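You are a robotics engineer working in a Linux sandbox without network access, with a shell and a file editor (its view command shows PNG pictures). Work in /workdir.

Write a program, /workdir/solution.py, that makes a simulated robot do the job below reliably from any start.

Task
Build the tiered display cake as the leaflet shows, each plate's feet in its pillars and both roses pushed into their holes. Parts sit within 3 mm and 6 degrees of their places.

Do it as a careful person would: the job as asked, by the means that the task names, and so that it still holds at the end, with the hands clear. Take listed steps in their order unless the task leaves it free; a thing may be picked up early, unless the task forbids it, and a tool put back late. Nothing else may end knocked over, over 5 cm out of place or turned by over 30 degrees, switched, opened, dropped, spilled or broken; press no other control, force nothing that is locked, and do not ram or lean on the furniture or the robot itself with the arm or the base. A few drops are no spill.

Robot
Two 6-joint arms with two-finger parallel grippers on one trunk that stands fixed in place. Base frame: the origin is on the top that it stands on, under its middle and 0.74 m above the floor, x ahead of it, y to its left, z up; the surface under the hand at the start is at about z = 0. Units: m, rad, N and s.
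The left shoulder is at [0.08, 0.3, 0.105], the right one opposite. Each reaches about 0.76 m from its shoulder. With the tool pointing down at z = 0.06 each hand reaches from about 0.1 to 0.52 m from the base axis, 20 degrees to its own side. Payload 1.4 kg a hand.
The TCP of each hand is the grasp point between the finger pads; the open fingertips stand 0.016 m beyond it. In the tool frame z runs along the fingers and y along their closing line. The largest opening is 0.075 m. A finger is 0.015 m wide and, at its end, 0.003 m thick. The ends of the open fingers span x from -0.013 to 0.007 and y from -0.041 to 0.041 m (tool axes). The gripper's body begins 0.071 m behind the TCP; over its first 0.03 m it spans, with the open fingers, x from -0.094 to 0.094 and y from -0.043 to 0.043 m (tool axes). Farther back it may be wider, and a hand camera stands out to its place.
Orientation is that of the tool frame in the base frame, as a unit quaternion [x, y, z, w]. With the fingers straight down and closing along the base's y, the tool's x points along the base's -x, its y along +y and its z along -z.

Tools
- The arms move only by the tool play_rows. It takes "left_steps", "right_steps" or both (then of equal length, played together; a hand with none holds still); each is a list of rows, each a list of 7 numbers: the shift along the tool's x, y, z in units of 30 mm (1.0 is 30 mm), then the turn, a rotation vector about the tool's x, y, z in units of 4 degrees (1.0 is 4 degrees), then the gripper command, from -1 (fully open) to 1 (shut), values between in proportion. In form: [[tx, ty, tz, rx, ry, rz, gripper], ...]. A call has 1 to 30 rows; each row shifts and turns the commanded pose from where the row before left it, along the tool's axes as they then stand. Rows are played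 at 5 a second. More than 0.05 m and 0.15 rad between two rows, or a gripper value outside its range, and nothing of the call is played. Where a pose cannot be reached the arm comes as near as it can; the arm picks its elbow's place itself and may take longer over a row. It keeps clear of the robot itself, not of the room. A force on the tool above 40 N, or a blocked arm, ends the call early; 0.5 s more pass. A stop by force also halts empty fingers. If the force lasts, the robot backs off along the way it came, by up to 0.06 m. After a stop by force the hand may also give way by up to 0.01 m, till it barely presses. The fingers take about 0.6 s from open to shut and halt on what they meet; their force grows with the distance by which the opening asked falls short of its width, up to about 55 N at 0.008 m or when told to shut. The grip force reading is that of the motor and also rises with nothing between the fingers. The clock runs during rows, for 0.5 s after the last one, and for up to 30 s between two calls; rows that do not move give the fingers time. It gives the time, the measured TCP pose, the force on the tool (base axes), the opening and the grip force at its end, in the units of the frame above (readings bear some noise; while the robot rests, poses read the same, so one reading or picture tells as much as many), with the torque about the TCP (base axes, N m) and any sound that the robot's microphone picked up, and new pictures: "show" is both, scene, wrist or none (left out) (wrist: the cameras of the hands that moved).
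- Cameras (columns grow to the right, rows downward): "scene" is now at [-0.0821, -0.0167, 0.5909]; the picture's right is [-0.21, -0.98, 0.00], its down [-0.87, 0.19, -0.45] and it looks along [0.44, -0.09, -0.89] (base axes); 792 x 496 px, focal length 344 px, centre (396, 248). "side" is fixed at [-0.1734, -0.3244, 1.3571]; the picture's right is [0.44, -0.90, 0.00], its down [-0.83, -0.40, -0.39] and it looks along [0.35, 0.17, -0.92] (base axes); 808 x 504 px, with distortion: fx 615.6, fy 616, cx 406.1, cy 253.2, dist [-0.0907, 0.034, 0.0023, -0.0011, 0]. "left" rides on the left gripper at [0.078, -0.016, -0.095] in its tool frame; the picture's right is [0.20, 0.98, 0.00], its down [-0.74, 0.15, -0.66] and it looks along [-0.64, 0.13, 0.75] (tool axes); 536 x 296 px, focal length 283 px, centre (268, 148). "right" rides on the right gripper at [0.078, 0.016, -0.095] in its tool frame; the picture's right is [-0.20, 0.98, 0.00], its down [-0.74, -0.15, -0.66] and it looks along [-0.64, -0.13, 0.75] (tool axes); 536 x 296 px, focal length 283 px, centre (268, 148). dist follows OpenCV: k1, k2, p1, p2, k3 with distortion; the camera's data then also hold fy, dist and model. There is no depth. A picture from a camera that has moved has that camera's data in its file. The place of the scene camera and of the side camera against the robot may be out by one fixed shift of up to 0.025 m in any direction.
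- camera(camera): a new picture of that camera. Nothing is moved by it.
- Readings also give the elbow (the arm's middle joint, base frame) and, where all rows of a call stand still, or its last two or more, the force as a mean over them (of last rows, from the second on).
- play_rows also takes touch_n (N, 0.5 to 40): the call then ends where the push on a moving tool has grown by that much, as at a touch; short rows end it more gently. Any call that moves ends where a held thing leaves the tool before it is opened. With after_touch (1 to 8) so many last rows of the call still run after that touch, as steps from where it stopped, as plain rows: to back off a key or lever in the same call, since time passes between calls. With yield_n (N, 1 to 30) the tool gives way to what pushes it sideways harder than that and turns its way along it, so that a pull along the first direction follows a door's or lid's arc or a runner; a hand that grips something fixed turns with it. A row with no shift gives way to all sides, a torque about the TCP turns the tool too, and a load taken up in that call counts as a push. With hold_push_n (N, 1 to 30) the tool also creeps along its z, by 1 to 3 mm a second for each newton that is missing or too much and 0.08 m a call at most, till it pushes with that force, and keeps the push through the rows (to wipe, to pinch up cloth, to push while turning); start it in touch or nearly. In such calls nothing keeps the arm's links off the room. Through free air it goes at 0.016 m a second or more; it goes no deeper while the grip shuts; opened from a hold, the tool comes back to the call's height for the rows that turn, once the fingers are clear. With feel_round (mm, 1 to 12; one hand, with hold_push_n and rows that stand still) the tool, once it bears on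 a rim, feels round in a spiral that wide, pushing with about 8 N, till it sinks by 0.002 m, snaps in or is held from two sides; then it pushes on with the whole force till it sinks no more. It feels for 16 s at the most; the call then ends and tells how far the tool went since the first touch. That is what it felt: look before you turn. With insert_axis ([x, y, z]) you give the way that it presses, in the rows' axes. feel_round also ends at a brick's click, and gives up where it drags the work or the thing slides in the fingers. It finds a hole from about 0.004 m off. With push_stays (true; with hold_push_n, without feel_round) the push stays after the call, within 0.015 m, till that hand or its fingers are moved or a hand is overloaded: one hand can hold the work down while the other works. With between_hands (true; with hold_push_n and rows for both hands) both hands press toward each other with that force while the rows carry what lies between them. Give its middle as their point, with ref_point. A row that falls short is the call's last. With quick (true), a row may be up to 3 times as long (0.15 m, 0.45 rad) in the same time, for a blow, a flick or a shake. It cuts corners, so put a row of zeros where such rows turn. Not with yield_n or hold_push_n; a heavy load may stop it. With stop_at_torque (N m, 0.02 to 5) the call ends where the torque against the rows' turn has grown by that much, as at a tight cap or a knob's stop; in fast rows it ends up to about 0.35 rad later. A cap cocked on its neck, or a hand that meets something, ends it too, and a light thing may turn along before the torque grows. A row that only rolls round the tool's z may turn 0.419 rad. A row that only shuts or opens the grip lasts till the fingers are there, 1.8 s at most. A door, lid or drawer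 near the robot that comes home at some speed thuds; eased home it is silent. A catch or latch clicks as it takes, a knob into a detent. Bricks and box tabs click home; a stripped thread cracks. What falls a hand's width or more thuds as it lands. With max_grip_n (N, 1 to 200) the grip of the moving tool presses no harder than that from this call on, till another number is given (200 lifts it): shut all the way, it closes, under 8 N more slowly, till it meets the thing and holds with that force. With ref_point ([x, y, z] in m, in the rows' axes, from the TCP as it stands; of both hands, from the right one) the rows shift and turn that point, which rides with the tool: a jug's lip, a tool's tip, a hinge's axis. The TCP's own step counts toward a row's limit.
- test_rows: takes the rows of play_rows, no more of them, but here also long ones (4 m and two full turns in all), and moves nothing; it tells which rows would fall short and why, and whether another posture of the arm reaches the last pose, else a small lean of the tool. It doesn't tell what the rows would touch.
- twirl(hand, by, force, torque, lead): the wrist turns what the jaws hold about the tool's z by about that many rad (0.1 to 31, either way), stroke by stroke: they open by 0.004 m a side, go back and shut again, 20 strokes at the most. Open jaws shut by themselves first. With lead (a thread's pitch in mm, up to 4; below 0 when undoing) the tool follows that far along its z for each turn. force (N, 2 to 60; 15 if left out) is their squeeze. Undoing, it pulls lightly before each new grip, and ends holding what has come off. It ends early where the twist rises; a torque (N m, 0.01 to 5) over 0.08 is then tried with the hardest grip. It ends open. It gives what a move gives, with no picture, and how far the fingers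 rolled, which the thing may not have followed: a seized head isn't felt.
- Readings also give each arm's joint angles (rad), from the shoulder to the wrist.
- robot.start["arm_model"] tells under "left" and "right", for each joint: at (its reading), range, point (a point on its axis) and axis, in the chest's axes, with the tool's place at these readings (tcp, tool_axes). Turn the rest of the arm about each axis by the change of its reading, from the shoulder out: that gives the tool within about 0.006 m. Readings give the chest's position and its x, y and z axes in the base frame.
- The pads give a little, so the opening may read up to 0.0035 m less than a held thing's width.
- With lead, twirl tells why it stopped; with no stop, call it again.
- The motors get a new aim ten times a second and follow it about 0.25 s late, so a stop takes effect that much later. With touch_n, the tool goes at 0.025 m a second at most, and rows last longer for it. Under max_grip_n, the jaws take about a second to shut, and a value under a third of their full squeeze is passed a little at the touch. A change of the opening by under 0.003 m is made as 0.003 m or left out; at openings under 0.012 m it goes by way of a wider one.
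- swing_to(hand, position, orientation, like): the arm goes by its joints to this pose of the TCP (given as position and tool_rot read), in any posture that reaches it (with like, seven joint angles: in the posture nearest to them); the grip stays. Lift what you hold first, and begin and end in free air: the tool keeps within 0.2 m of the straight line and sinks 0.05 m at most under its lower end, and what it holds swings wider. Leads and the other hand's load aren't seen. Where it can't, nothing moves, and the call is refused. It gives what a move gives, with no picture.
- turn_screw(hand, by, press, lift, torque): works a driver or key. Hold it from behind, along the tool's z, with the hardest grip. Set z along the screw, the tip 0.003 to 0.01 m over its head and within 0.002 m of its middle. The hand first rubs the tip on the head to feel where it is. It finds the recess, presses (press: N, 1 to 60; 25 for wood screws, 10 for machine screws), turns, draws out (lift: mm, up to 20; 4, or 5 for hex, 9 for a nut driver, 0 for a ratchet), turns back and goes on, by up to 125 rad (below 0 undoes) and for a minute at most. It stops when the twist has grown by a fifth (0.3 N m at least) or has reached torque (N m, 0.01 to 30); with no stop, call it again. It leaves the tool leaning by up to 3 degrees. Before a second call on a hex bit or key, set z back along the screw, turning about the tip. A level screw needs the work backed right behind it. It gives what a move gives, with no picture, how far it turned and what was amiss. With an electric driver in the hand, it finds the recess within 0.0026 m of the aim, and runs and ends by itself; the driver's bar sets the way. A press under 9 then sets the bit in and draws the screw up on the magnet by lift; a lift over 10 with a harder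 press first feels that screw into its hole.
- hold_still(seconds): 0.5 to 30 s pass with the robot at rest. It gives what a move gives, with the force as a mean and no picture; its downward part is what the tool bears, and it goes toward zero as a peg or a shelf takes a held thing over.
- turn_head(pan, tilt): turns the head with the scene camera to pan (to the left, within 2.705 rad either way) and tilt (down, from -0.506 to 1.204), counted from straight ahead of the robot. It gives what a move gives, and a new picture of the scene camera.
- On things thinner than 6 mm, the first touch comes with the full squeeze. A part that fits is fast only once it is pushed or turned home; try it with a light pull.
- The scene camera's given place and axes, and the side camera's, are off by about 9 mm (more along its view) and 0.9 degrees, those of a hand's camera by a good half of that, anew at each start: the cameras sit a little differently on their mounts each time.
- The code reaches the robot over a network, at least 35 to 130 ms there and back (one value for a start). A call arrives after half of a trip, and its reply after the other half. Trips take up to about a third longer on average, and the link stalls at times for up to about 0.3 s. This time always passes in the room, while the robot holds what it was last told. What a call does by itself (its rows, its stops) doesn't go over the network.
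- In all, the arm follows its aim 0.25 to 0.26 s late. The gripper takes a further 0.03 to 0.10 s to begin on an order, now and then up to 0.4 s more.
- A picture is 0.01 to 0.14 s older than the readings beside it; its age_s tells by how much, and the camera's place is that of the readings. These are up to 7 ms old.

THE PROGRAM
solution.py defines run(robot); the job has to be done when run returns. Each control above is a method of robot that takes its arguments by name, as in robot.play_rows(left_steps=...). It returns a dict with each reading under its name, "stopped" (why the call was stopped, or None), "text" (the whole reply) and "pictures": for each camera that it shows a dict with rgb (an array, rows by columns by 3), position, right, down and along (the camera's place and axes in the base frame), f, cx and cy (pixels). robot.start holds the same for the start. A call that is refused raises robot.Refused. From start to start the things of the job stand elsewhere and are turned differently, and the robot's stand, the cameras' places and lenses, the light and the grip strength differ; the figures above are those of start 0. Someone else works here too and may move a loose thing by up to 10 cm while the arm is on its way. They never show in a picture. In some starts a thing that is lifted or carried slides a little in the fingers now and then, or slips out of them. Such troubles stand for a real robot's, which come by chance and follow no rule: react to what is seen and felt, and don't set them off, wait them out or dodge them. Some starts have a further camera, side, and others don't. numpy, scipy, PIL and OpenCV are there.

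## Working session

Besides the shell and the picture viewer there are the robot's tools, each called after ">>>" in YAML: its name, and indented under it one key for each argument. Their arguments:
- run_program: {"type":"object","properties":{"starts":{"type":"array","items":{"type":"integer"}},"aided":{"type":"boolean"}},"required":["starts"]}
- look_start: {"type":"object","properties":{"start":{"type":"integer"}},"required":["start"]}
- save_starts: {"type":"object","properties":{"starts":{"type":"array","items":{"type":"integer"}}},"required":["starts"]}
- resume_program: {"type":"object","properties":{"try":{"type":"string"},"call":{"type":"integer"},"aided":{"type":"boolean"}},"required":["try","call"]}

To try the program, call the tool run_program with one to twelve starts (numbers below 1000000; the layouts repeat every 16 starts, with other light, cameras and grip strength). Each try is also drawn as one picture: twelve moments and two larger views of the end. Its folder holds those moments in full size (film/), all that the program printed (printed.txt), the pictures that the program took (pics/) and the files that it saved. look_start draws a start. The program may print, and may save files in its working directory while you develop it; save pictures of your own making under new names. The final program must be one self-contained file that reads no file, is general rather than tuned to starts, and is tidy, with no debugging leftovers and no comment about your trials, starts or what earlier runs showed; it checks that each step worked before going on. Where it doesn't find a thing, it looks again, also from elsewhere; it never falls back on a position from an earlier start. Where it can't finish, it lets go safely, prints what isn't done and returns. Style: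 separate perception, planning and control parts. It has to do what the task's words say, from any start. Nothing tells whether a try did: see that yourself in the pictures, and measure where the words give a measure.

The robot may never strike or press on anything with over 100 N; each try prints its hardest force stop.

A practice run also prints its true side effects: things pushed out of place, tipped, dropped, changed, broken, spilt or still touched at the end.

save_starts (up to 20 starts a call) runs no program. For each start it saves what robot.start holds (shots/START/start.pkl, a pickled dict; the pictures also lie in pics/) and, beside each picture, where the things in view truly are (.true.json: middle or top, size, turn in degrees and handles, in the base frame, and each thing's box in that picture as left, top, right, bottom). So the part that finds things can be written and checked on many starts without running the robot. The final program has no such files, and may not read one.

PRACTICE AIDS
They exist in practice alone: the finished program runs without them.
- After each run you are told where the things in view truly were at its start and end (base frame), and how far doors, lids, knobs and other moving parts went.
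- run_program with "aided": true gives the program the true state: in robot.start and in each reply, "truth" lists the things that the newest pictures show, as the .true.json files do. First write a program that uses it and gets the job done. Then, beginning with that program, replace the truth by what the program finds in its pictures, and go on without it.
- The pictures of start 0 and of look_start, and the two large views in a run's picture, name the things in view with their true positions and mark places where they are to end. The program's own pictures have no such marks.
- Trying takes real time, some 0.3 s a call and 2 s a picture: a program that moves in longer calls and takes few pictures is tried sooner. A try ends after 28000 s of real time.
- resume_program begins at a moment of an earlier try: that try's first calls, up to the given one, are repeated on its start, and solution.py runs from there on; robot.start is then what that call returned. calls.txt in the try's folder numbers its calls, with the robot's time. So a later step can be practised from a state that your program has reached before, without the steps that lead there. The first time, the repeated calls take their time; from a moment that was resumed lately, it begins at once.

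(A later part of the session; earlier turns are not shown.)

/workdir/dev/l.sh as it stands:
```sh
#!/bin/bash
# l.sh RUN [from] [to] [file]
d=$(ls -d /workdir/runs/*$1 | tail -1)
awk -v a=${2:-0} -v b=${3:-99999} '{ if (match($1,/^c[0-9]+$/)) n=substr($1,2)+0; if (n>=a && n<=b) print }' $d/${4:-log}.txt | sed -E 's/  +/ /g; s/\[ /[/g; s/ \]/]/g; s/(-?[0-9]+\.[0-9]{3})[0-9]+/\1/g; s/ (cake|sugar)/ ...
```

>>> run_program:
  starts: [7,8,12,13]
  aided: true

```text
start 7: the program ran to its end; ended at 1323 s after 620 calls; force stops 0; side effects: none; picture: runs/025_start7/film.png
truly, at the start (base frame, m): middle cake tier middle [0.29, -0.3, 0.063], turned -90.0 degrees; top cake tier middle [0.455, -0.305, 0.06], turned -90.0 degrees; tall pillar middle [0.421, 0.132, 0.032], turned 97.0 degrees; short pillar middle [0.201, 0.188, 0.009], turned 178.0 degrees; tall pillar middle [0.156, 0.184, 0.032], turned -37.0 degrees; short pillar middle [0.148, 0.28, 0.009], turned -130.0 degrees; tall pillar middle [0.421, 0.295, 0.011], turned -104.0 degrees; short pillar middle [0.438, 0.342, 0.009], turned 163.0 degrees; tall pillar middle [0.425, 0.201, 0.032], turned 160.0 degrees; short pillar middle [0.168, 0.109, 0.009], turned -86.0 degrees; pink sugar rose middle [0.249, 0.461, 0.019], turned -154.0 degrees; red sugar rose middle [0.406, 0.269, 0.013], turned -156.0 degrees; leaflet middle [0.59, 0.172, 0.133], turned -84.0 degrees; bottom cake tier middle [0.31, -0.05, 0.032], turned -90.0 degrees
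truly, at the end (base frame, m): middle cake tier middle [0.311, -0.051, 0.135], turned -90.0 degrees; top cake tier middle [0.311, -0.049, 0.22], turned -89.0 degrees; tall pillar middle [0.347, -0.087, 0.083], turned 7.0 degrees; short pillar middle [0.289, -0.028, 0.176], turned -52.0 degrees; tall pillar middle [0.274, -0.087, 0.083], turned 3.0 degrees; short pillar middle [0.333, -0.072, 0.176], turned 130.0 degrees; tall pillar middle [0.274, -0.013, 0.083], turned 137.0 degrees; short pillar middle [0.289, -0.072, 0.176], turned 44.0 degrees; tall pillar middle [0.347, -0.013, 0.083], turned 91.0 degrees; short pillar middle [0.333, -0.028, 0.176], turned -10.0 degrees; pink sugar rose middle [0.31, -0.05, 0.07], turned 85.0 degrees; red sugar rose middle [0.311, -0.049, 0.25], turned 17.0 degrees; bottom cake tier middle [0.31, -0.05, 0.032], turned -90.0 degrees; leaflet middle [0.59, 0.172, 0.133], turned -84.0 degrees

start 8: the program ran to its end; ended at 1367 s after 647 calls; force stops 0; side effects: none; picture: runs/025_start8/film.png
truly, at the start (base frame, m): middle cake tier middle [0.29, -0.4, 0.063], turned -90.0 degrees; top cake tier middle [0.455, -0.405, 0.06], turned -90.0 degrees; tall pillar middle [0.192, 0.196, 0.032], turned -58.0 degrees; short pillar middle [0.254, 0.291, 0.009], turned -20.0 degrees; tall pillar middle [0.144, 0.233, 0.011], turned 94.0 degrees; short pillar middle [0.158, 0.122, 0.009], turned -30.0 degrees; tall pillar middle [0.346, 0.377, 0.032], turned -79.0 degrees; short pillar middle [0.33, -0.007, 0.009], turned -95.0 degrees; tall pillar middle [0.457, -0.194, 0.032], turned 80.0 degrees; short pillar middle [0.417, 0.017, 0.009], turned 30.0 degrees; pink sugar rose middle [0.402,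 0.314, 0.019], turned -77.0 degrees; red sugar rose middle [0.424, 0.242, 0.019], turned -108.0 degrees; bottom cake tier middle [0.31, -0.15, 0.032], turned -90.0 degrees; leaflet middle [0.578, 0.122, 0.133], turned -93.0 degrees
truly, at the end (base frame, m): middle cake tier middle [0.309, -0.15, 0.135], turned 0.0 degrees; top cake tier middle [0.31, -0.151, 0.22], turned -90.0 degrees; tall pillar middle [0.273, -0.187, 0.083], turned -27.0 degrees; short pillar middle [0.331, -0.172, 0.176], turned -88.0 degrees; tall pillar middle [0.346, -0.114, 0.083], turned -50.0 degrees; short pillar middle [0.331, -0.128, 0.176], turned -18.0 degrees; tall pillar middle [0.273, -0.114, 0.083], turned 141.0 degrees; short pillar middle [0.287, -0.173, 0.176], turned 19.0 degrees; tall pillar middle [0.346, -0.187, 0.083], turned 152.0 degrees; short pillar middle [0.287, -0.129, 0.176], turned -9.0 degrees; pink sugar rose middle [0.31, -0.149, 0.071], turned -178.0 degrees; red sugar rose middle [0.309, -0.151, 0.25], turned 76.0 degrees; bottom cake tier middle [0.31, -0.15, 0.032], turned -90.0 degrees; leaflet middle [0.578, 0.122, 0.133], turned -93.0 degrees
red rose: it is no longer where it was

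start 12: the program ran to its end; ended at 1533 s after 675 calls; force stops 0; side effects: none; picture: runs/025_start12/film.png
truly, at the start (base frame, m): middle cake tier middle [0.29, -0.4, 0.063], turned -90.0 degrees; top cake tier middle [0.455, -0.405, 0.06], turned -90.0 degrees; tall pillar middle [0.177, 0.099, 0.032], turned 41.0 degrees; short pillar middle [0.413, 0.035, 0.009], turned 2.0 degrees; tall pillar middle [0.433, 0.097, 0.032], turned 116.0 degrees; short pillar middle [0.399, 0.332, 0.009], turned 68.0 degrees; tall pillar middle [0.108, 0.193, 0.032], turned 130.0 degrees; short pillar middle [0.177, 0.289, 0.009], turned -144.0 degrees; tall pillar middle [0.425, 0.224, 0.032], turned -166.0 degrees; short pillar middle [0.248, 0.34, 0.009], turned -46.0 degrees; pink sugar rose middle [0.207, 0.074, 0.019], turned -172.0 degrees; red sugar rose middle [0.412, 0.169, 0.019], turned -172.0 degrees; bottom cake tier middle [0.31, -0.15, 0.032], turned -90.0 degrees; leaflet middle [0.594, 0.126, 0.133], turned -90.0 degrees
truly, at the end (base frame, m): middle cake tier middle [0.311, -0.151, 0.135], turned -90.0 degrees; top cake tier middle [0.312, -0.15, 0.22], turned -90.0 degrees; tall pillar middle [0.347, -0.114, 0.083], turned 131.0 degrees; short pillar middle [0.289, -0.129, 0.176], turned 38.0 degrees; tall pillar middle [0.273, -0.187, 0.083], turned -177.0 degrees; short pillar middle [0.333, -0.173, 0.176], turned -32.0 degrees; tall pillar middle [0.347, -0.187, 0.083], turned 36.0 degrees; short pillar middle [0.289, -0.173, 0.176], turned 35.0 degrees; tall pillar middle [0.273, -0.114, 0.083], turned 124.0 degrees; short pillar middle [0.333, -0.129, 0.176], turned -32.0 degrees; pink sugar rose middle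 [0.31, -0.151, 0.07], turned 28.0 degrees; red sugar rose middle [0.311, -0.151, 0.25], turned -172.0 degrees; bottom cake tier middle [0.31, -0.15, 0.032], turned -90.0 degrees; leaflet middle [0.594, 0.126, 0.133], turned -90.0 degrees
pink rose: it is not where it was
short pillar: the left arm's move ended early: out of reach
short pillar: the left arm's move ended early: out of reach

start 13: the program ran to its end; ended at 1080 s after 458 calls; force stops 0; side effects: cake tall3 is still touched; picture: runs/025_start13/film.png
truly, at the start (base frame, m): middle cake tier middle [0.29, -0.4, 0.063], turned -90.0 degrees; top cake tier middle [0.455, -0.405, 0.06], turned -90.0 degrees; tall pillar middle [0.292, 0.308, 0.032], turned -88.0 degrees; short pillar middle [0.294, -0.025, 0.013], turned -137.0 degrees; tall pillar middle [0.405, 0.099, 0.032], turned -67.0 degrees; short pillar middle [0.178, 0.062, 0.009], turned 165.0 degrees; tall pillar middle [0.123, 0.162, 0.032], turned 77.0 degrees; short pillar middle [0.123, 0.094, 0.009], turned 19.0 degrees; tall pillar middle [0.116, -0.093, 0.032], turned -153.0 degrees; short pillar middle [0.153, -0.024, 0.009], turned 154.0 degrees; pink sugar rose middle [0.398, 0.187, 0.016], turned -116.0 degrees; red sugar rose middle [0.407, 0.335, 0.019], turned 42.0 degrees; bottom cake tier middle [0.31, -0.15, 0.032], turned -90.0 degrees; leaflet middle [0.568, 0.028, 0.133], turned -85.0 degrees
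truly, at the end (base frame, m): middle cake tier middle [0.29, -0.4, 0.063], turned -90.0 degrees; top cake tier middle [0.455, -0.405, 0.06], turned -90.0 degrees; tall pillar middle [0.292, 0.308, 0.032], turned -88.0 degrees; short pillar middle [0.269, -0.044, 0.013], turned -145.0 degrees; tall pillar middle [0.405, 0.099, 0.032], turned -67.0 degrees; short pillar middle [0.178, 0.062, 0.009], turned 165.0 degrees; tall pillar middle [0.123, 0.162, 0.032], turned 77.0 degrees; short pillar middle [0.123, 0.094, 0.009], turned 19.0 degrees; tall pillar middle [0.358, -0.164, 0.116], turned -123.0 degrees; short pillar middle [0.153, -0.024, 0.009], turned 154.0 degrees; pink sugar rose middle [0.306, -0.167, 0.07], turned -131.0 degrees; red sugar rose middle [0.407, 0.335, 0.019], turned 42.0 degrees; bottom cake tier middle [0.306, -0.166, 0.032], turned -78.0 degrees; leaflet middle [0.568, 0.028, 0.133], turned -85.0 degrees
pink rose: it does not sit in its place
pink rose: it is no longer where it was
pink rose: it is not where it was
pink rose: it is not where it was
pink rose: the bottom tier is not seen where it was
tall pillar: it does not go into its seat
tall pillar: it does not go into its seat
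tall pillar: it does not go into its seat
tall pillar: there is no way to put it down
tall pillar: it does not go into its seat
tall pillar: it does not go into its seat
tall pillar: it does not go into its seat
tall pillar: there is no way to put it down
tall pillar: it does not go into its seat
tall pillar: it does not go into its seat
tall pillar: it does not go into its seat
tall pillar: there is no way to put it down
Giving up: the tall pillar could not be put in place. Not in place: tall pillar, tall pillar, tall pillar, tall pillar, middle tier, short pillar, short pillar, short pillar, short pillar, top tier, red rose.
```

```bash
cd /workdir; W=190 dev/l.sh 025_start13 60 270 | grep -v -E " (anchor|cal) " | head -70; W=190 dev/l.sh 025_start13 100 130 trace | grep -E "press|open|glide"
```

```text
c65 calibrated [< [.312 -.150 .032] tilt .0 az 0 s .87> < [.292 -.399 .062] tilt .0 az 0 s .63> < [.456 -.404 .059] tilt .0 az 0 s .72>] 
c67 overview < [.319 -.167 .026] tilt .3 az -121 s .86> [< [.550 .027 .135] tilt 30.0 az 5 s .94> < [.309 .134 .011] tilt .0 az -28 s .71>] 
c68 stock [<pink rose [.399 .187 .015] tilt 84.1 az -3 s .74> <red rose [.416 .346 .012] tilt 54.0 az -120 s .94> <tall pillar [.123 .161 .030] tilt .3 az 76 s .67> <tall pillar [.291 .308 .
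c68 checkpoint 0 pink rose 
c70 stock [<pink rose [.398 .185 .017] tilt 83.9 az -4 s .71> <red rose [.413 .347 .012] tilt 54.0 az -119 s .74>] #30
c73 located <pink rose [.398 .185 .017] tilt 83.9 az -4 s .71> <pink rose [.398 .186 .015] tilt 83.6 az -3 s .67> TRUE pink rose [.398, .187, .016] tilt 84 yaw -116.0 #31 #32
c73 pick left 6.78 .049 [.591 -.034 -.805] [-.866 -. .5 .009 . -.002] 
c77 hover <pink rose [.397 .185 .016] tilt 83.3 az -3 s .55> .46 TRUE pink rose [.398, .187, .016] tilt 84 yaw -116.0 #33
c81 closing [.397 .262 -.221 .189 -.357 -.169] 
c82 gripped .032 
c83 onward right 6.48 True [-.199 .870 -.450] [.336 .063 .114] 
c91 held <pink rose [.329 .076 .106] tilt 59.9 az -57 s .36> [-1.586 -.153 -.011 -2.684 -3.187 -1.987] TRUE pink rose [.331, .075, .107] tilt 64 yaw 144.0 [.28 .47 .51] #34 #35 #36
c98 held <pink rose [.325 .081 .106] tilt 63.8 az -55 s .32> [-4.142 5.924 -.552 2.832 2.892 1.402] TRUE pink rose [.331, .075, .107] tilt 64 yaw 144.0 [.13 .36] #37 #38
c106 closing [-.247 -.274 .598 -.072 -.1 .163] 
c107 gripped .032 
c109 onward right 1.37 False [-.056 .337 -.939] [.312 -.153 .083] 
c117 held <pink rose [.308 -.148 .106] tilt 4.0 az 43 s .54> [-2.806 1.625 2.120 -2.622 3.054 -.065] TRUE pink rose [.307, -.149, .106] tilt 5 yaw -156.0 [.45 .54 .68] #39 #40 #41
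c121 held <pink rose [.312 -.151 .087] tilt 3.4 az 50 s .50> [.091 -.345 .442 -2.800 2.207 -.158] TRUE pink rose [.31, -.151, .087] tilt 1 yaw -156.0 [.67 .44] #42 #43
c121 aimed [.378 1.517 -.195 2.633 -2.172 .] 
c125 held <pink rose [.312 -.150 .086] tilt 1.3 az -48 s .53> [.063 -.002 .038 .712 .833 .072] TRUE pink rose [.31, -.15, .086] tilt 3 yaw -156.0 [.74 .46] #44 #45
c125 aimed [.333 -.417 .738 -.972 -.862 -.] 
c126 lowered .009 [.178 .167 -9.433 -.665 .363 .28] 
c127 pressed 4 .009 [.068 .928 -9.411 -.175 .210 .365] 
c128 pressed 8 .008 [.212 1.057 -8.290 .011 -.145 .391] 
c129 pressed 12 .005 [.481 1.920 -5.513 .444 -.534 .415] 
c130 pressed 16 .001 [1.433 2.515 -1.101 .651 -.783 .179] 
c131 pressed 20 -.000 [1.997 3.443 .68 .793 -.648 .268] 
c132 pressed 24 -.004 [3.178 4.549 4.102 1.234 -1.194 .293] 
c137 check <pink rose [.311 -.151 .071] tilt 1.2 az -80 s .66> [.760 1.584 1.181] TRUE pink rose [.31, -.151, .071] tilt 3 yaw -156.0 [.69 .63] #46 #47
c140 check <pink rose [.311 -.150 .071] tilt 2.0 az -81 s .67> [.628 1.500 2.006] TRUE pink rose [.31, -.151, .071] tilt 3 yaw -156.0 [.69 .63 .7] #48 #49 #50
c143 check <pink rose [.311 -.151 .071] tilt .8 az -88 s .69> [.741 1.523 .784] TRUE pink rose [.31, -.151, .071] tilt 3 yaw -156.0 [.71 .61 .68 .79] #51 #52 #53 #54
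c143 SETBACK it does not sit in its place 
c145 stock [<pink rose [.318 -.150 .076] tilt 54.0 az -178 s .79> <short pillar [.154 -.024 .007] tilt 90.8 az 65 s .67> <short pillar [.179 .061 .008] tilt 91.1 az 75 s .50>] #55
c147 stock [<pink rose [.317 -.150 .077] tilt 53.9 az 179 s .78>] #56
c151 located <pink rose [.317 -.150 .077] tilt 53.9 az 179 s .78> <pink rose [.317 -.15 .076] tilt 53.8 az -177 s .65> TRUE pink rose [.31, -.151, .071] tilt 3 yaw -156.0 #57 #58
c151 pick right 2.98 .049 [.895 .053 -.441] [-.173 -. -.984 .002 -. .020] 
c157 hover <pink rose [.317 -.149 .076] tilt 53.7 az -174 s .49> .288 TRUE pink rose [.31, -.151, .071] tilt 3 yaw -156.0 #59
c157 SETBACK it is no longer where it was 
c161 stock [] #60
c161 SETBACK it is not where it was 
c163 stock [<red rose [.416 .346 .012] tilt 54.0 az -120 s .94> <tall pillar [.123 .161 .030] tilt .3 az 76 s .67> <tall pillar [.291 .308 .031] tilt .4 az 26 s .69> <tall pillar [.117 -.093
c165 stock [<red rose [.406 .334 .018] tilt .1 az 112 s .86>] #62
c167 stock [<red rose [.406 .334 .018] tilt .0 az -122 s .80>] #63
c169 stock [<short pillar [.295 -.026 .006] tilt 89.7 az -91 s .73>] #64
c171 stock [] #65
c173 stock [] #66
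c175 stock [] #67
c177 stock [<red rose [.420 .346 .012] tilt 54.0 az -150 s .86> <short pillar [.127 .093 .011] tilt 90.6 az -71 s .78> <short pillar [.181 .061 .009] tilt 92.0 az 75 s .65> <tall pillar [.12
c180 stock [<short pillar [.151 -.025 .007] tilt 91.1 az 64 s .58> <short pillar [.179 .061 .011] tilt 90.3 az 73 s .72> <short pillar [.122 .093 .007] tilt 91.6 az -73 s .64> <short pillar 
c182 stock [<tall pillar [.119 -.093 .026] tilt .9 az 31 s .73> <short pillar [.155 -.025 .008] tilt 91.2 az 64 s .79>] #70
c185 stock [] #71
c187 stock [<pink rose [.309 -.156 .077] tilt 53.9 az 58 s .72> <tall pillar [.115 -.093 .029] tilt 1.3 az 163 s .71> <short pillar [.124 .092 .008] tilt 91.3 az -72 s .63> <short pillar [.1
c189 stock [<short pillar [.155 -.025 .010] tilt 89.9 az 66 s .62>] #73
c189 SETBACK it is not where it was 
c192 stock [<red rose [.416 .346 .012] tilt 54.0 az -120 s .94> <tall pillar [.123 .161 .030] tilt .3 az 78 s .67> <tall pillar [.291 .308 .031] tilt .4 az 25 s .69> <tall pillar [.117 -.093
c194 stock [<red rose [.406 .335 .019] tilt .0 az -14 s .72> <tall pillar [.290 .307 .026] tilt 1.2 az 170 s .68>] #75
c196 stock [<red rose [.406 .335 .018] tilt .0 az 80 s .67>] #76
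c198 stock [<tall pillar [.406 .098 .028] tilt .5 az 42 s .70> <short pillar [.293 -.027 .008] tilt 89.4 az -94 s .69>] #77
c200 stock [<pink rose [.307 -.148 .076] tilt 54.0 az -30 s .73>] #78
c203 stock [<pink rose [.315 -.145 .077] tilt 53.9 az -122 s .75>] #79
c206 located <pink rose [.315 -.145 .077] tilt 53.9 az -122 s .75> <pink rose [.315 -.146 .075] tilt 53.9 az -122 s .49> TRUE pink rose [.31, -.151, .071] tilt 3 yaw -156.0 #80 #81
c206 pick right 2.79 .049 [.475 .761 -.440] [-.173 . -.984 .002 -. .020] 
c211 hover <pink rose [.315 -.145 .075] tilt 53.8 az -122 s .47> .44 TRUE pink rose [.31, -.151, .071] tilt 3 yaw -156.0 #82
c225 closing [.810 -.321 -.161 .119 -.401 -.131] 
c226 gripped .033 
c227 onward right 1.4 False [.029 .165 -.985] [.311 -.151 .085] 
c237 held <pink rose [.316 -.148 .101] tilt 15.6 az 86 s .50> [4.426 -.255 -3.230 -15.828 1.532 .030] TRUE pink rose [.31, -.15, .103] tilt 16 yaw -134.0 [.42 .59 .54] #83 #84 #85
c237 onward right 1.37 False [-.093 .421 -.902] [.309 -.159 .087] 
c244 held <pink rose [.310 -.145 .107] tilt 5.4 az 136 s .44> [-1.787 4.336 2.981 -4.067 -3.891 .218] TRUE pink rose [.307, -.154, .105] tilt 4 yaw -114.0 [.59 .37 .23] #86 #87 #88
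c250 follow < [.307 -.166 .032] tilt .0 az -115 s .84> 
c102 right glide [335.4 63.6 114.5] lead [-2. 2.2 2.8 .3 -.4 .2] q [34. 25. 98. 21. 52. 36.] [.4 -.4 .2 -.4 -.1 .3] F [-2.5 .4 -.8] w .047
c108 left open [330.7 75. 111.8] lead [2.1 -2.5 6. -.5 -1.6 -.2] q [-29. -14. 135. 8. -28. 13.] [-.3 -.5 -.1 -.9 .2 .2] F [1.2 -1.3 -1.] w .040
c109 left glide [312.4 107.1 138.1] lead [2.6 -.5 6.7 -.5 -1.4 -.1] q [-23. -23. 135. 19. -32. 17.] [.1 -.5 -.4 -.4 -.1 .2] F [.3 . -.8] w .040
c114 left open [242.3 -12.9 121.7] lead [1.3 -3.6 5.2 -1. -.9 -.1] q [-47. -13. 133. 7. -26. -7.] [-.2 -.2 -.2 -1. . -.1] F [.5 1.3 -1.2] w .074
c118 right glide [315.4 -155.6 104.9] lead [3.4 .4 4.3 .8 -1.2 .] q [26. -2. 110. 62. 20. -72.] [-.3 -.7 -.2 -.5 .2 -.3] F [1.6 .4 .7] w .032
c119 right glide [314.6 -156.7 97.9] lead [3.4 .9 4.4 .5 -1.2 .] q [26. -2. 112. 60. 20. -72.] [-.1 -.5 -.4 -.4 -.1 -.1] F [.8 1.1 .1] w .032
c122 right glide [314.4 -155.8 99.4] lead [3. .5 5. 1.1 -1.2 .] q [25. -5. 115. 57. 22. -73.] [-.5 -.8 -.1 -.5 .6 -.4] F [.4 1.1 1.1] w .032
c126 right glide [313.3 -156.6 90.] lead [3.4 .2 -6. -.4 -.5 .1] q [25. -6. 118. 54. 21. -72.] [.1 .7 .8 -1.7 -.6 -.1] F [-.3 -2.2 6.4] w .032
c127 right press [313.4 -157.3 90.] lead [-4.1 -3.9 -6.3 -1.1 1.8 -.1] q [25. -5. 118. 54. 21. -72.] [-.2 .9 .3 .9 -.2 -.1] F [-.7 -.9 1.7] w .032
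c128 right press [313.3 -157.4 88.8] lead [-11.5 -9.2 -13.6 -2.6 3.6 -.3] q [25. -5. 117. 54. 21. -72.] [-.2 1.3 1.3 1.8 -.8 -.] F [-.1 .4 5.9] w .032
c129 right press [313. -158.3 86.1] lead [-19. -13.8 -19.7 -3.8 5.4 -.5] q [25. -5. 118. 54. 20. -72.] [-.2 1.7 2.2 2.6 -1.1 .1] F [-.3 .4 9.8] w .032
c130 right press [312.1 -158.9 81.6] lead [-26.2 -19. -25.3 -5.3 7.3 -.9] q [25. -4. 118. 54. 20. -73.] [-.2 2.3 2.9 3.6 -1.7 .4] F [1. -.3 11.6] w .032
```

```bash
cd /workdir && wc -l src/* && cat src/j_job.py
```

```text
   241 src/a_geometry.py
   213 src/b_shapes.py
   240 src/c_view.py
   136 src/d_find.py
   109 src/e_calibrate.py
   132 src/f_space.py
   280 src/g_plan.py
   211 src/h_control.py
   291 src/i_scene.py
   338 src/j_job.py
  2191 total


@dataclass(eq=False)
class Step:
    """One part, the tier that carries it, and its place on that tier."""
    name: str
    shape: Turned
    base: Turned
    place: np.ndarray


FAR_FIRST = [3, 0, 2, 1]
LEAFLET_STEPS = [
    Step("pink rose", ROSE, BOTTOM, BOTTOM.holes[4]),
    *(Step("tall pillar", TALL, BOTTOM, hole) for hole in BOTTOM.holes[FAR_FIRST]),
    Step("middle tier", MIDDLE, BOTTOM, UP * (BOTTOM.top + TALL.top)),
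    *(Step("short pillar", SHORT, MIDDLE, hole) for hole in MIDDLE.holes[FAR_FIRST]),
    Step("top tier", TOP, MIDDLE, UP * (MIDDLE.top + SHORT.top)),
    Step("red rose", ROSE, TOP, TOP.holes[0])]


class Fitting:
    """Carries out the first of the steps still to do: takes the part, brings it over its seat, sets it in and checks it."""

    ATTEMPTS = 12

    def __init__(self, bench, steps):
        self.bench, self.rig, self.step = bench, bench.rig, steps[0]
        self.name, self.shape, self.is_tier = self.step.name, self.step.shape, self.step.shape in STANDS
        self.wanted = [step.name for step in steps if step.shape not in STANDS]
        self.last_known = bench.tiers.get(self.shape)
        self.released, self.fallen = False, False
        self.passed_over, self.pushes, self.cameras = 0, 0, []

    @property
    def base(self):
        return self.bench.tiers[self.step.base]

    @property
    def seat(self):
        return self.base.frame @ shift(self.step.place)

    def miss(self, part):
        """How a part is off its seat: the distance across, the height and the angle."""
        way = gap(seated_pose(part, self.seat), part.frame)
        return np.array([norm(way[:2]), way[2], norm(way[3:])])

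    def is_stuck_in(self, part):
        return self.shape is ROSE and (self.miss(part) < [3 * MM, 7 * MM, 20 * DEG]).all()

    def space_for(self, hand, width, load=None, ignored=()):
        return Space(self.rig.arm(hand).model, self.bench.besides(*ignored), None, width, load)

    def carry_out(self):
        for arm in self.rig.arms:
            arm.model.shunned.clear()
        for attempt in range(self.ATTEMPTS):
            self.bench.unrest = min(0.7 * attempt, 2.0)
            try:
                self.recover(afresh=attempt % 4 == 3)
                if not self.released:
                    self.deliver()
                return self.check()
            except Setback as setback:
                print(f"{self.name}: {setback}")
                note("SETBACK", setback)  #D
        raise Setback(f"the {self.name} could not be put in place")

    def deliver(self):
        delivery = Delivery(self.shape, self.seat, self.space_for)
        arm = next((arm for arm in self.rig.arms if arm.load), None) or self.pick(delivery)
        if not self.is_stuck_in(arm.held):
            arm = self.bring(arm, delivery)
            self.line_up(arm)
        self.push_home(arm)

    # ---- After a setback ----

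    def recover(self, afresh=False):
        """Opens the hands that hold nothing, draws the hands back, and notes where a part was lost."""
        for arm in self.rig.arms:
            other = self.rig.other(arm)
            if arm.load and not arm.holds and not other.holds:
                self.last_known, self.fallen, self.cameras = arm.held, True, []
                self.released = (self.miss(arm.held)[:2] < [0.01, 0.06]).all()
            if arm.load and (other.holds or not arm.holds or self.is_stuck_in(arm.held)):
                self.released |= self.is_stuck_in(arm.held)
                arm.open(released_width(arm.load))
            with suppress(Blocked):
                arm.withdraw()
            if arm.load and afresh and not self.is_tier:
                self.set_down(arm)

    def set_down(self, arm):
        """Lays a small part on the table; rests a tier on its stand or else on its pillars."""
        if self.is_tier:
            rests = self.bench.furniture[STANDS[self.shape]].frame @ pose(turn(2, np.arange(0, 90, 10) * DEG))
            moves = (Delivery(self.shape, rest, self.space_for).seating(arm.hand, arm.load) for rest in [*rests, self.seat])
            move = next(filter(None, moves), None)
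        else:
            move = setting_down(self.space_for(arm.hand, arm.width, arm.load), arm.hand)
        if not move:
            raise Setback("there is no way to put it down")
        self.approach(move).glide(move.tool, 0.004)
        self.last_known = self.bench.remember(arm.held)
        self.let_go(arm, arm.tool[:3, :3] @ leaving(arm.load) if self.is_tier else move.away)

    # ---- Taking the part ----

    def find(self):
        bench, clues = self.bench, CLUES_ON_CAKE.get(self.shape)
        if self.is_tier:
            return bench.locate_tier(self.last_known)
        if self.fallen:
            spot = self.last_known.centre - UP * backdrop(self.last_known.centre, DOWN, bench.fixtures)[0]
            bench.take_stock(bench.look_down(spot, (0.24, 0.28)), 0.45, clues if bench.on_a_tier(self.last_known) else CLUES)
        known = sum(part.name == self.name for part in bench.loose)
        if known < (self.wanted.count(self.name) if self.fallen or self.passed_over else 1):
            bench.search([name for name in self.wanted if name == self.name], clues)
        self.fallen = False
        return bench.locate(self.name, self.passed_over)

    def approach(self, move, share=1.0):
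        arm = self.rig.arm(move.hand)
        if not arm.load:
            arm.open(move.opening)
        self.bench.go(arm, arm.model.solve(move.before(share)))
        arm.settle(move.before(share), 1.5 * MM)
        arm.way_out = move.before(share)
        return arm

    def close_on(self, arm, move, part):
        arm.reach(move.before(0.5), tolerance=1.2 * MM)
        arm.reach(move.tool, tolerance=1 * MM)
        note("closing", gap(arm.tool, move.tool) * ([1e3] * 3 + [57.3] * 3))  #D
        arm.grip(200 if self.is_tier or self.pushes else 30)
        load = part.moved(inverse(arm.tool))
        arm.load = load if self.is_tier else between_pads(load)
        note("gripped", arm.width)  #D
        if not 0.35 * held_width(load) < arm.width < held_width(load) + 6 * MM:
            arm.model.shunned.append(arm.q)
            arm.open(move.opening)
            raise Setback(f"the {arm.hand} hand did not get hold of it")

    def pick(self, delivery):
        bench = self.bench
        part, views = self.find()
        move = delivery.picking(part)
        if not move:
            self.passed_over += 1
            raise Setback("no hand can take it where it lies")
        note("pick", move.hand, move.cost, move.opening, move.tool[:3, 2], (inverse(move.tool) @ part.frame)[:3, 2:].T.ravel())  #D
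        arm = self.approach(move)
        view, others = bench.look(None if self.is_tier else arm), bench.besides(part)
        seen = fit(part, [view.doubted(3 * MM) if self.is_tier else view] + views, resting_belief(part), others)
        score = fit(seen, [view], near(seen.frame, (2 if self.is_tier else 0.5) * MM, 1 * DEG), others, (3, 2)).score
        note("hover", seen, score, true_near(seen.centre), view=view, things=[seen], others=others)  #D
        if Outline(seen, view, others).share > 0.2 and (score < 0.3 or norm(seen.centre - part.centre) > 7 * MM):
            raise Setback("it is no longer where it was")
        if not self.is_tier:
            move.tool = seen.frame @ inverse(part.frame) @ move.tool
            part = bench.remember(seen, part)
        self.close_on(arm, move, part)
        bench.forget(part)
        if self.is_tier:
            arm.bear(WEIGHTS[self.shape])
            arm.way_out = shift(0.025 * UP) @ move.tool
            arm.reach(arm.way_out, 0.004, tolerance=2 * MM)
        elif not self.is_stuck_in(part):
            arm.withdraw()
        return arm

    # ---- Bringing it to its seat ----

    def study_load(self, arm, views):
        """Finds how the part lies in the hand, and tells whether the views show it."""
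        if not arm.holds:
            raise Setback(f"it slipped out of the {arm.hand} hand")
        seen = find_held(arm.held, arm.tool, views, self.bench.things)
        note("held", seen, gap(arm.held.frame, seen.frame) * ([1e3] * 3 + [57.3] * 3), true_near(seen.centre), seen.scores.round(2), view=views, things=[seen], others=self.bench.things)  #D
        from_outside = [norm(view.eye - (arm.tool @ arm.model.mount)[:3, 3]) > 0.02 for view in views]
        shown = seen.score > 0.25 and not (seen.scores[from_outside] < 0.25).all()
        if shown:
            arm.load = seen.moved(inverse(arm.tool))
        return shown

    def study_over_seat(self, arm, views):
        anchored = [self.bench.anchored(view, self.base) for view in views]
        if not any(anchored):
            self.bench.follow_cake()
            raise Setback(f"the {TIER_NAMES[self.step.base]} is not seen where it was")
        if not self.study_load(arm, [exact or view.doubted() for exact, view in zip(anchored, views)]):
            raise Setback("the pictures do not show how it lies in the hand")

    def bring(self, arm, delivery):
        """Gets the part over its seat, in the sight of the other hand; gives the arm that then holds it."""
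        for _ in range(8):
            move, planned = delivery.onward(arm.hand, arm.load), arm.load
            if not move:
                break
            note("onward", move.hand, move.cost, move.offer is not None, move.tool[:3, 2], move.tool[:3, 3])  #D
            if move.offer is not None:
                arm = self.hand_over(arm, move)
                continue
            self.approach(move)
            self.study_over_seat(arm, self.views_of_load(arm))
            if as_planned(planned, arm.load):
                return arm
        raise Setback("there is no way to its seat")

    def views_of_load(self, arm):
        """Pictures of the held part from different sides. The cameras that took the last ones stay there."""
        held, observer = arm.held, self.rig.other(arm)
        views = [] if self.is_tier else [self.bench.look(arm)]
        self.cameras, wanted = [None] + [arm] * len(views), inspections(held)
        telling = [view for view in views if self.shape is not ROSE and view.frame[2, 2] < -0.3]
        for target, ranges, elevations, sights, keep_low in wanted[len(telling):]:
            with suppress(Blocked):
                views.append(self.bench.watch([observer], target, ranges, elevations, sights, view_dislike(held, keep_low, telling)))
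                telling.append(views[-1])
                self.cameras[0] = observer
        return views if self.cameras[0] else views + [self.bench.look()]

    def hand_over(self, giver, move):
        self.bench.go(giver, giver.model.solve(move.offer))
        giver.settle(move.offer, 1.5 * MM)
        planned = giver.load.moved(move.offer)
        views = [view.doubted() for view in self.views_of_load(giver)]
        if not self.study_load(giver, views):
            raise Setback("the pictures do not show how it lies in the hand")
        if not as_planned(planned, giver.held):
            return giver
        grasp = inverse(planned.frame) @ move.tool
        move.tool = giver.held.frame @ grasp
        taker, offered = self.approach(move, 1.3), giver.held
        self.study_load(giver, [self.bench.look(taker), self.bench.look(giver).doubted()])
        if not as_planned(offered, giver.held):
            return giver
        move.tool = giver.held.frame @ grasp
        self.close_on(taker, move, giver.held)
        if self.is_tier:
            taker.bear(giver.weight)
        taker.way_out = None
        self.let_go(giver, giver.tool[:3, :3] @ leaving(giver.load) * 1.3)
        return taker

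    @staticmethod
    def let_go(arm, away):
        was_loaded, spot = arm.weight, arm.tool
        if was_loaded:
            arm.bear(0.0)
        arm.way_out = shift(away) @ spot
        arm.open(released_width(arm.load))
        if was_loaded:
            arm.settle(spot, 3 * MM)
        arm.withdraw()

    # ---- Setting it in ----

    def tool_over_seat(self, arm, height=0.0):
        return shift(height * UP) @ seated_pose(arm.held, self.seat) @ inverse(arm.load.frame)

    def line_up(self, arm):
        """Brings the peg, or the feet, just over the seat."""
        clear, tolerance = 4 * MM - self.shape.bottom, MM * np.array([0.7, 0.7, 2.0])
        arm.reach(self.tool_over_seat(arm, clear + 6 * MM), 0.005, tolerance=2 * tolerance)
        for _ in range(3):
            tip = arm.load.at(UP * self.shape.bottom)
            arm.reach(self.tool_over_seat(arm, clear), 0.004, point=tip, tolerance=tolerance)
            self.study_over_seat(arm, [self.bench.look(camera) for camera in self.cameras])
            miss = gap(arm.tool @ shift(tip), self.tool_over_seat(arm, clear) @ shift(tip))
            note("aimed", miss * ([1e3] * 3 + [57.3] * 3))  #D
            if norm(miss[:2]) < 1.3 * MM and norm(miss[3:]) < (1.2 if self.is_tier else 2.5) * DEG:
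                break

    def push_home(self, arm):
        """Lowers the part into its seat, pushes until it sinks no further, and lets go."""
        home, depth = self.tool_over_seat(arm), -self.shape.bottom
        arm.way_out = self.tool_over_seat(arm, 0.035)
        arm.glide(home, 0.003)
        heights = [np.inf, self.miss(arm.held)[1]]
        note("lowered", heights[-1], gap(arm.tool, home) * ([1e3] * 3 + [57.3] * 3))  #D
        for force in (4, 8, 12, 16, 20, 24, 28, 32) if self.shape is ROSE else (2, 4, 6):
            at_rest = self.shape is not ROSE or force > 16 + 8 * self.pushes and heights[-2] - heights[-1] < 1 * MM
            if force > 8 and heights[-1] > depth - 2 * MM or at_rest and heights[-1] < 1 * MM or heights[-1] < -2.5 * MM:
                break
            arm.press(home, force)
            heights.append(self.miss(arm.held)[1])
            note("pressed", force, heights[-1], gap(arm.tool, home) * ([1e3] * 3 + [57.3] * 3))  #D
        if heights[-1] > 0.55 * depth:
            raise Setback("it does not go into its seat")
        arm.press(arm.tool, arm.weight)
        self.last_known, self.released = arm.held, True
        self.pushes += self.shape is ROSE
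        self.let_go(arm, arm.tool[:3, :3] @ leaving(arm.load) if self.is_tier else 0.035 * UP)

    def check(self):
        """Makes sure that the part sits in its seat; in doubt, by pictures from further sides."""
        bench = self.bench
        placed = replace(self.last_known, frame=seated_pose(self.last_known, self.seat))
        self.last_known = bench.remember(placed, self.last_known)
        limits = np.array([2.5 * MM, (1.5 if self.shape is ROSE else 2.5) * MM, (2 if self.is_tier else 4.5) * DEG])
        views, self.cameras = [bench.look(camera) for camera in self.cameras], []
        for further in range(3):
            if further or not views:
                target, ranges, elevations, sights, keep_low = inspections(placed)[0]
                views.append(bench.watch(self.rig.arms, target, ranges, elevations, sights[sights[:, 2] >= self.seat[2, 3] - 1 * MM],
                                         view_dislike(placed, keep_low, views), [placed]))
            seen = fit(placed, [bench.anchored(view, self.base) or view.doubted() for view in views],
                       near(placed.frame, 2 * MM, 3 * DEG), bench.besides(placed), (8, 5, 3, 2))
            note("check", seen, self.miss(seen) * [1e3, 1e3, 57.3], true_near(seen.centre), seen.scores.round(2), view=views, things=[seen], others=bench.besides(placed))  #D
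            if seen.score > 0.33 and (np.abs(self.miss(seen)) < limits).all():
                return bench.build_in(placed)
        self.last_known, self.released, self.fallen = bench.remember(seen, placed), False, True
        raise Setback("it does not sit in its place")


def run(robot):
    bench, steps, fitting = Bench(Rig(robot)), list(LEAFLET_STEPS), None
    bench, steps = restore(bench, steps)  #D
    try:
        if bench.head is None:  #D
         bench.explore()
         bench.search([step.name for step in steps if step.shape not in STANDS])
        while steps:
            checkpoint(bench, 12 - len(steps), steps[0].name)  #D
            fitting = Fitting(bench, steps)
            fitting.carry_out()
            steps.pop(0)
    except (Setback, robot.Refused) as failure:
        print(f"Giving up: {failure}. Not in place: {', '.join(step.name for step in steps)}.")
    for arm in sorted(bench.rig.arms, key=lambda arm: not arm.holds):
        with suppress(Setback, robot.Refused):
            if arm.load:
                fitting.recover()
            if arm.holds:
                fitting.set_down(arm)
            bench.park(arm)
```

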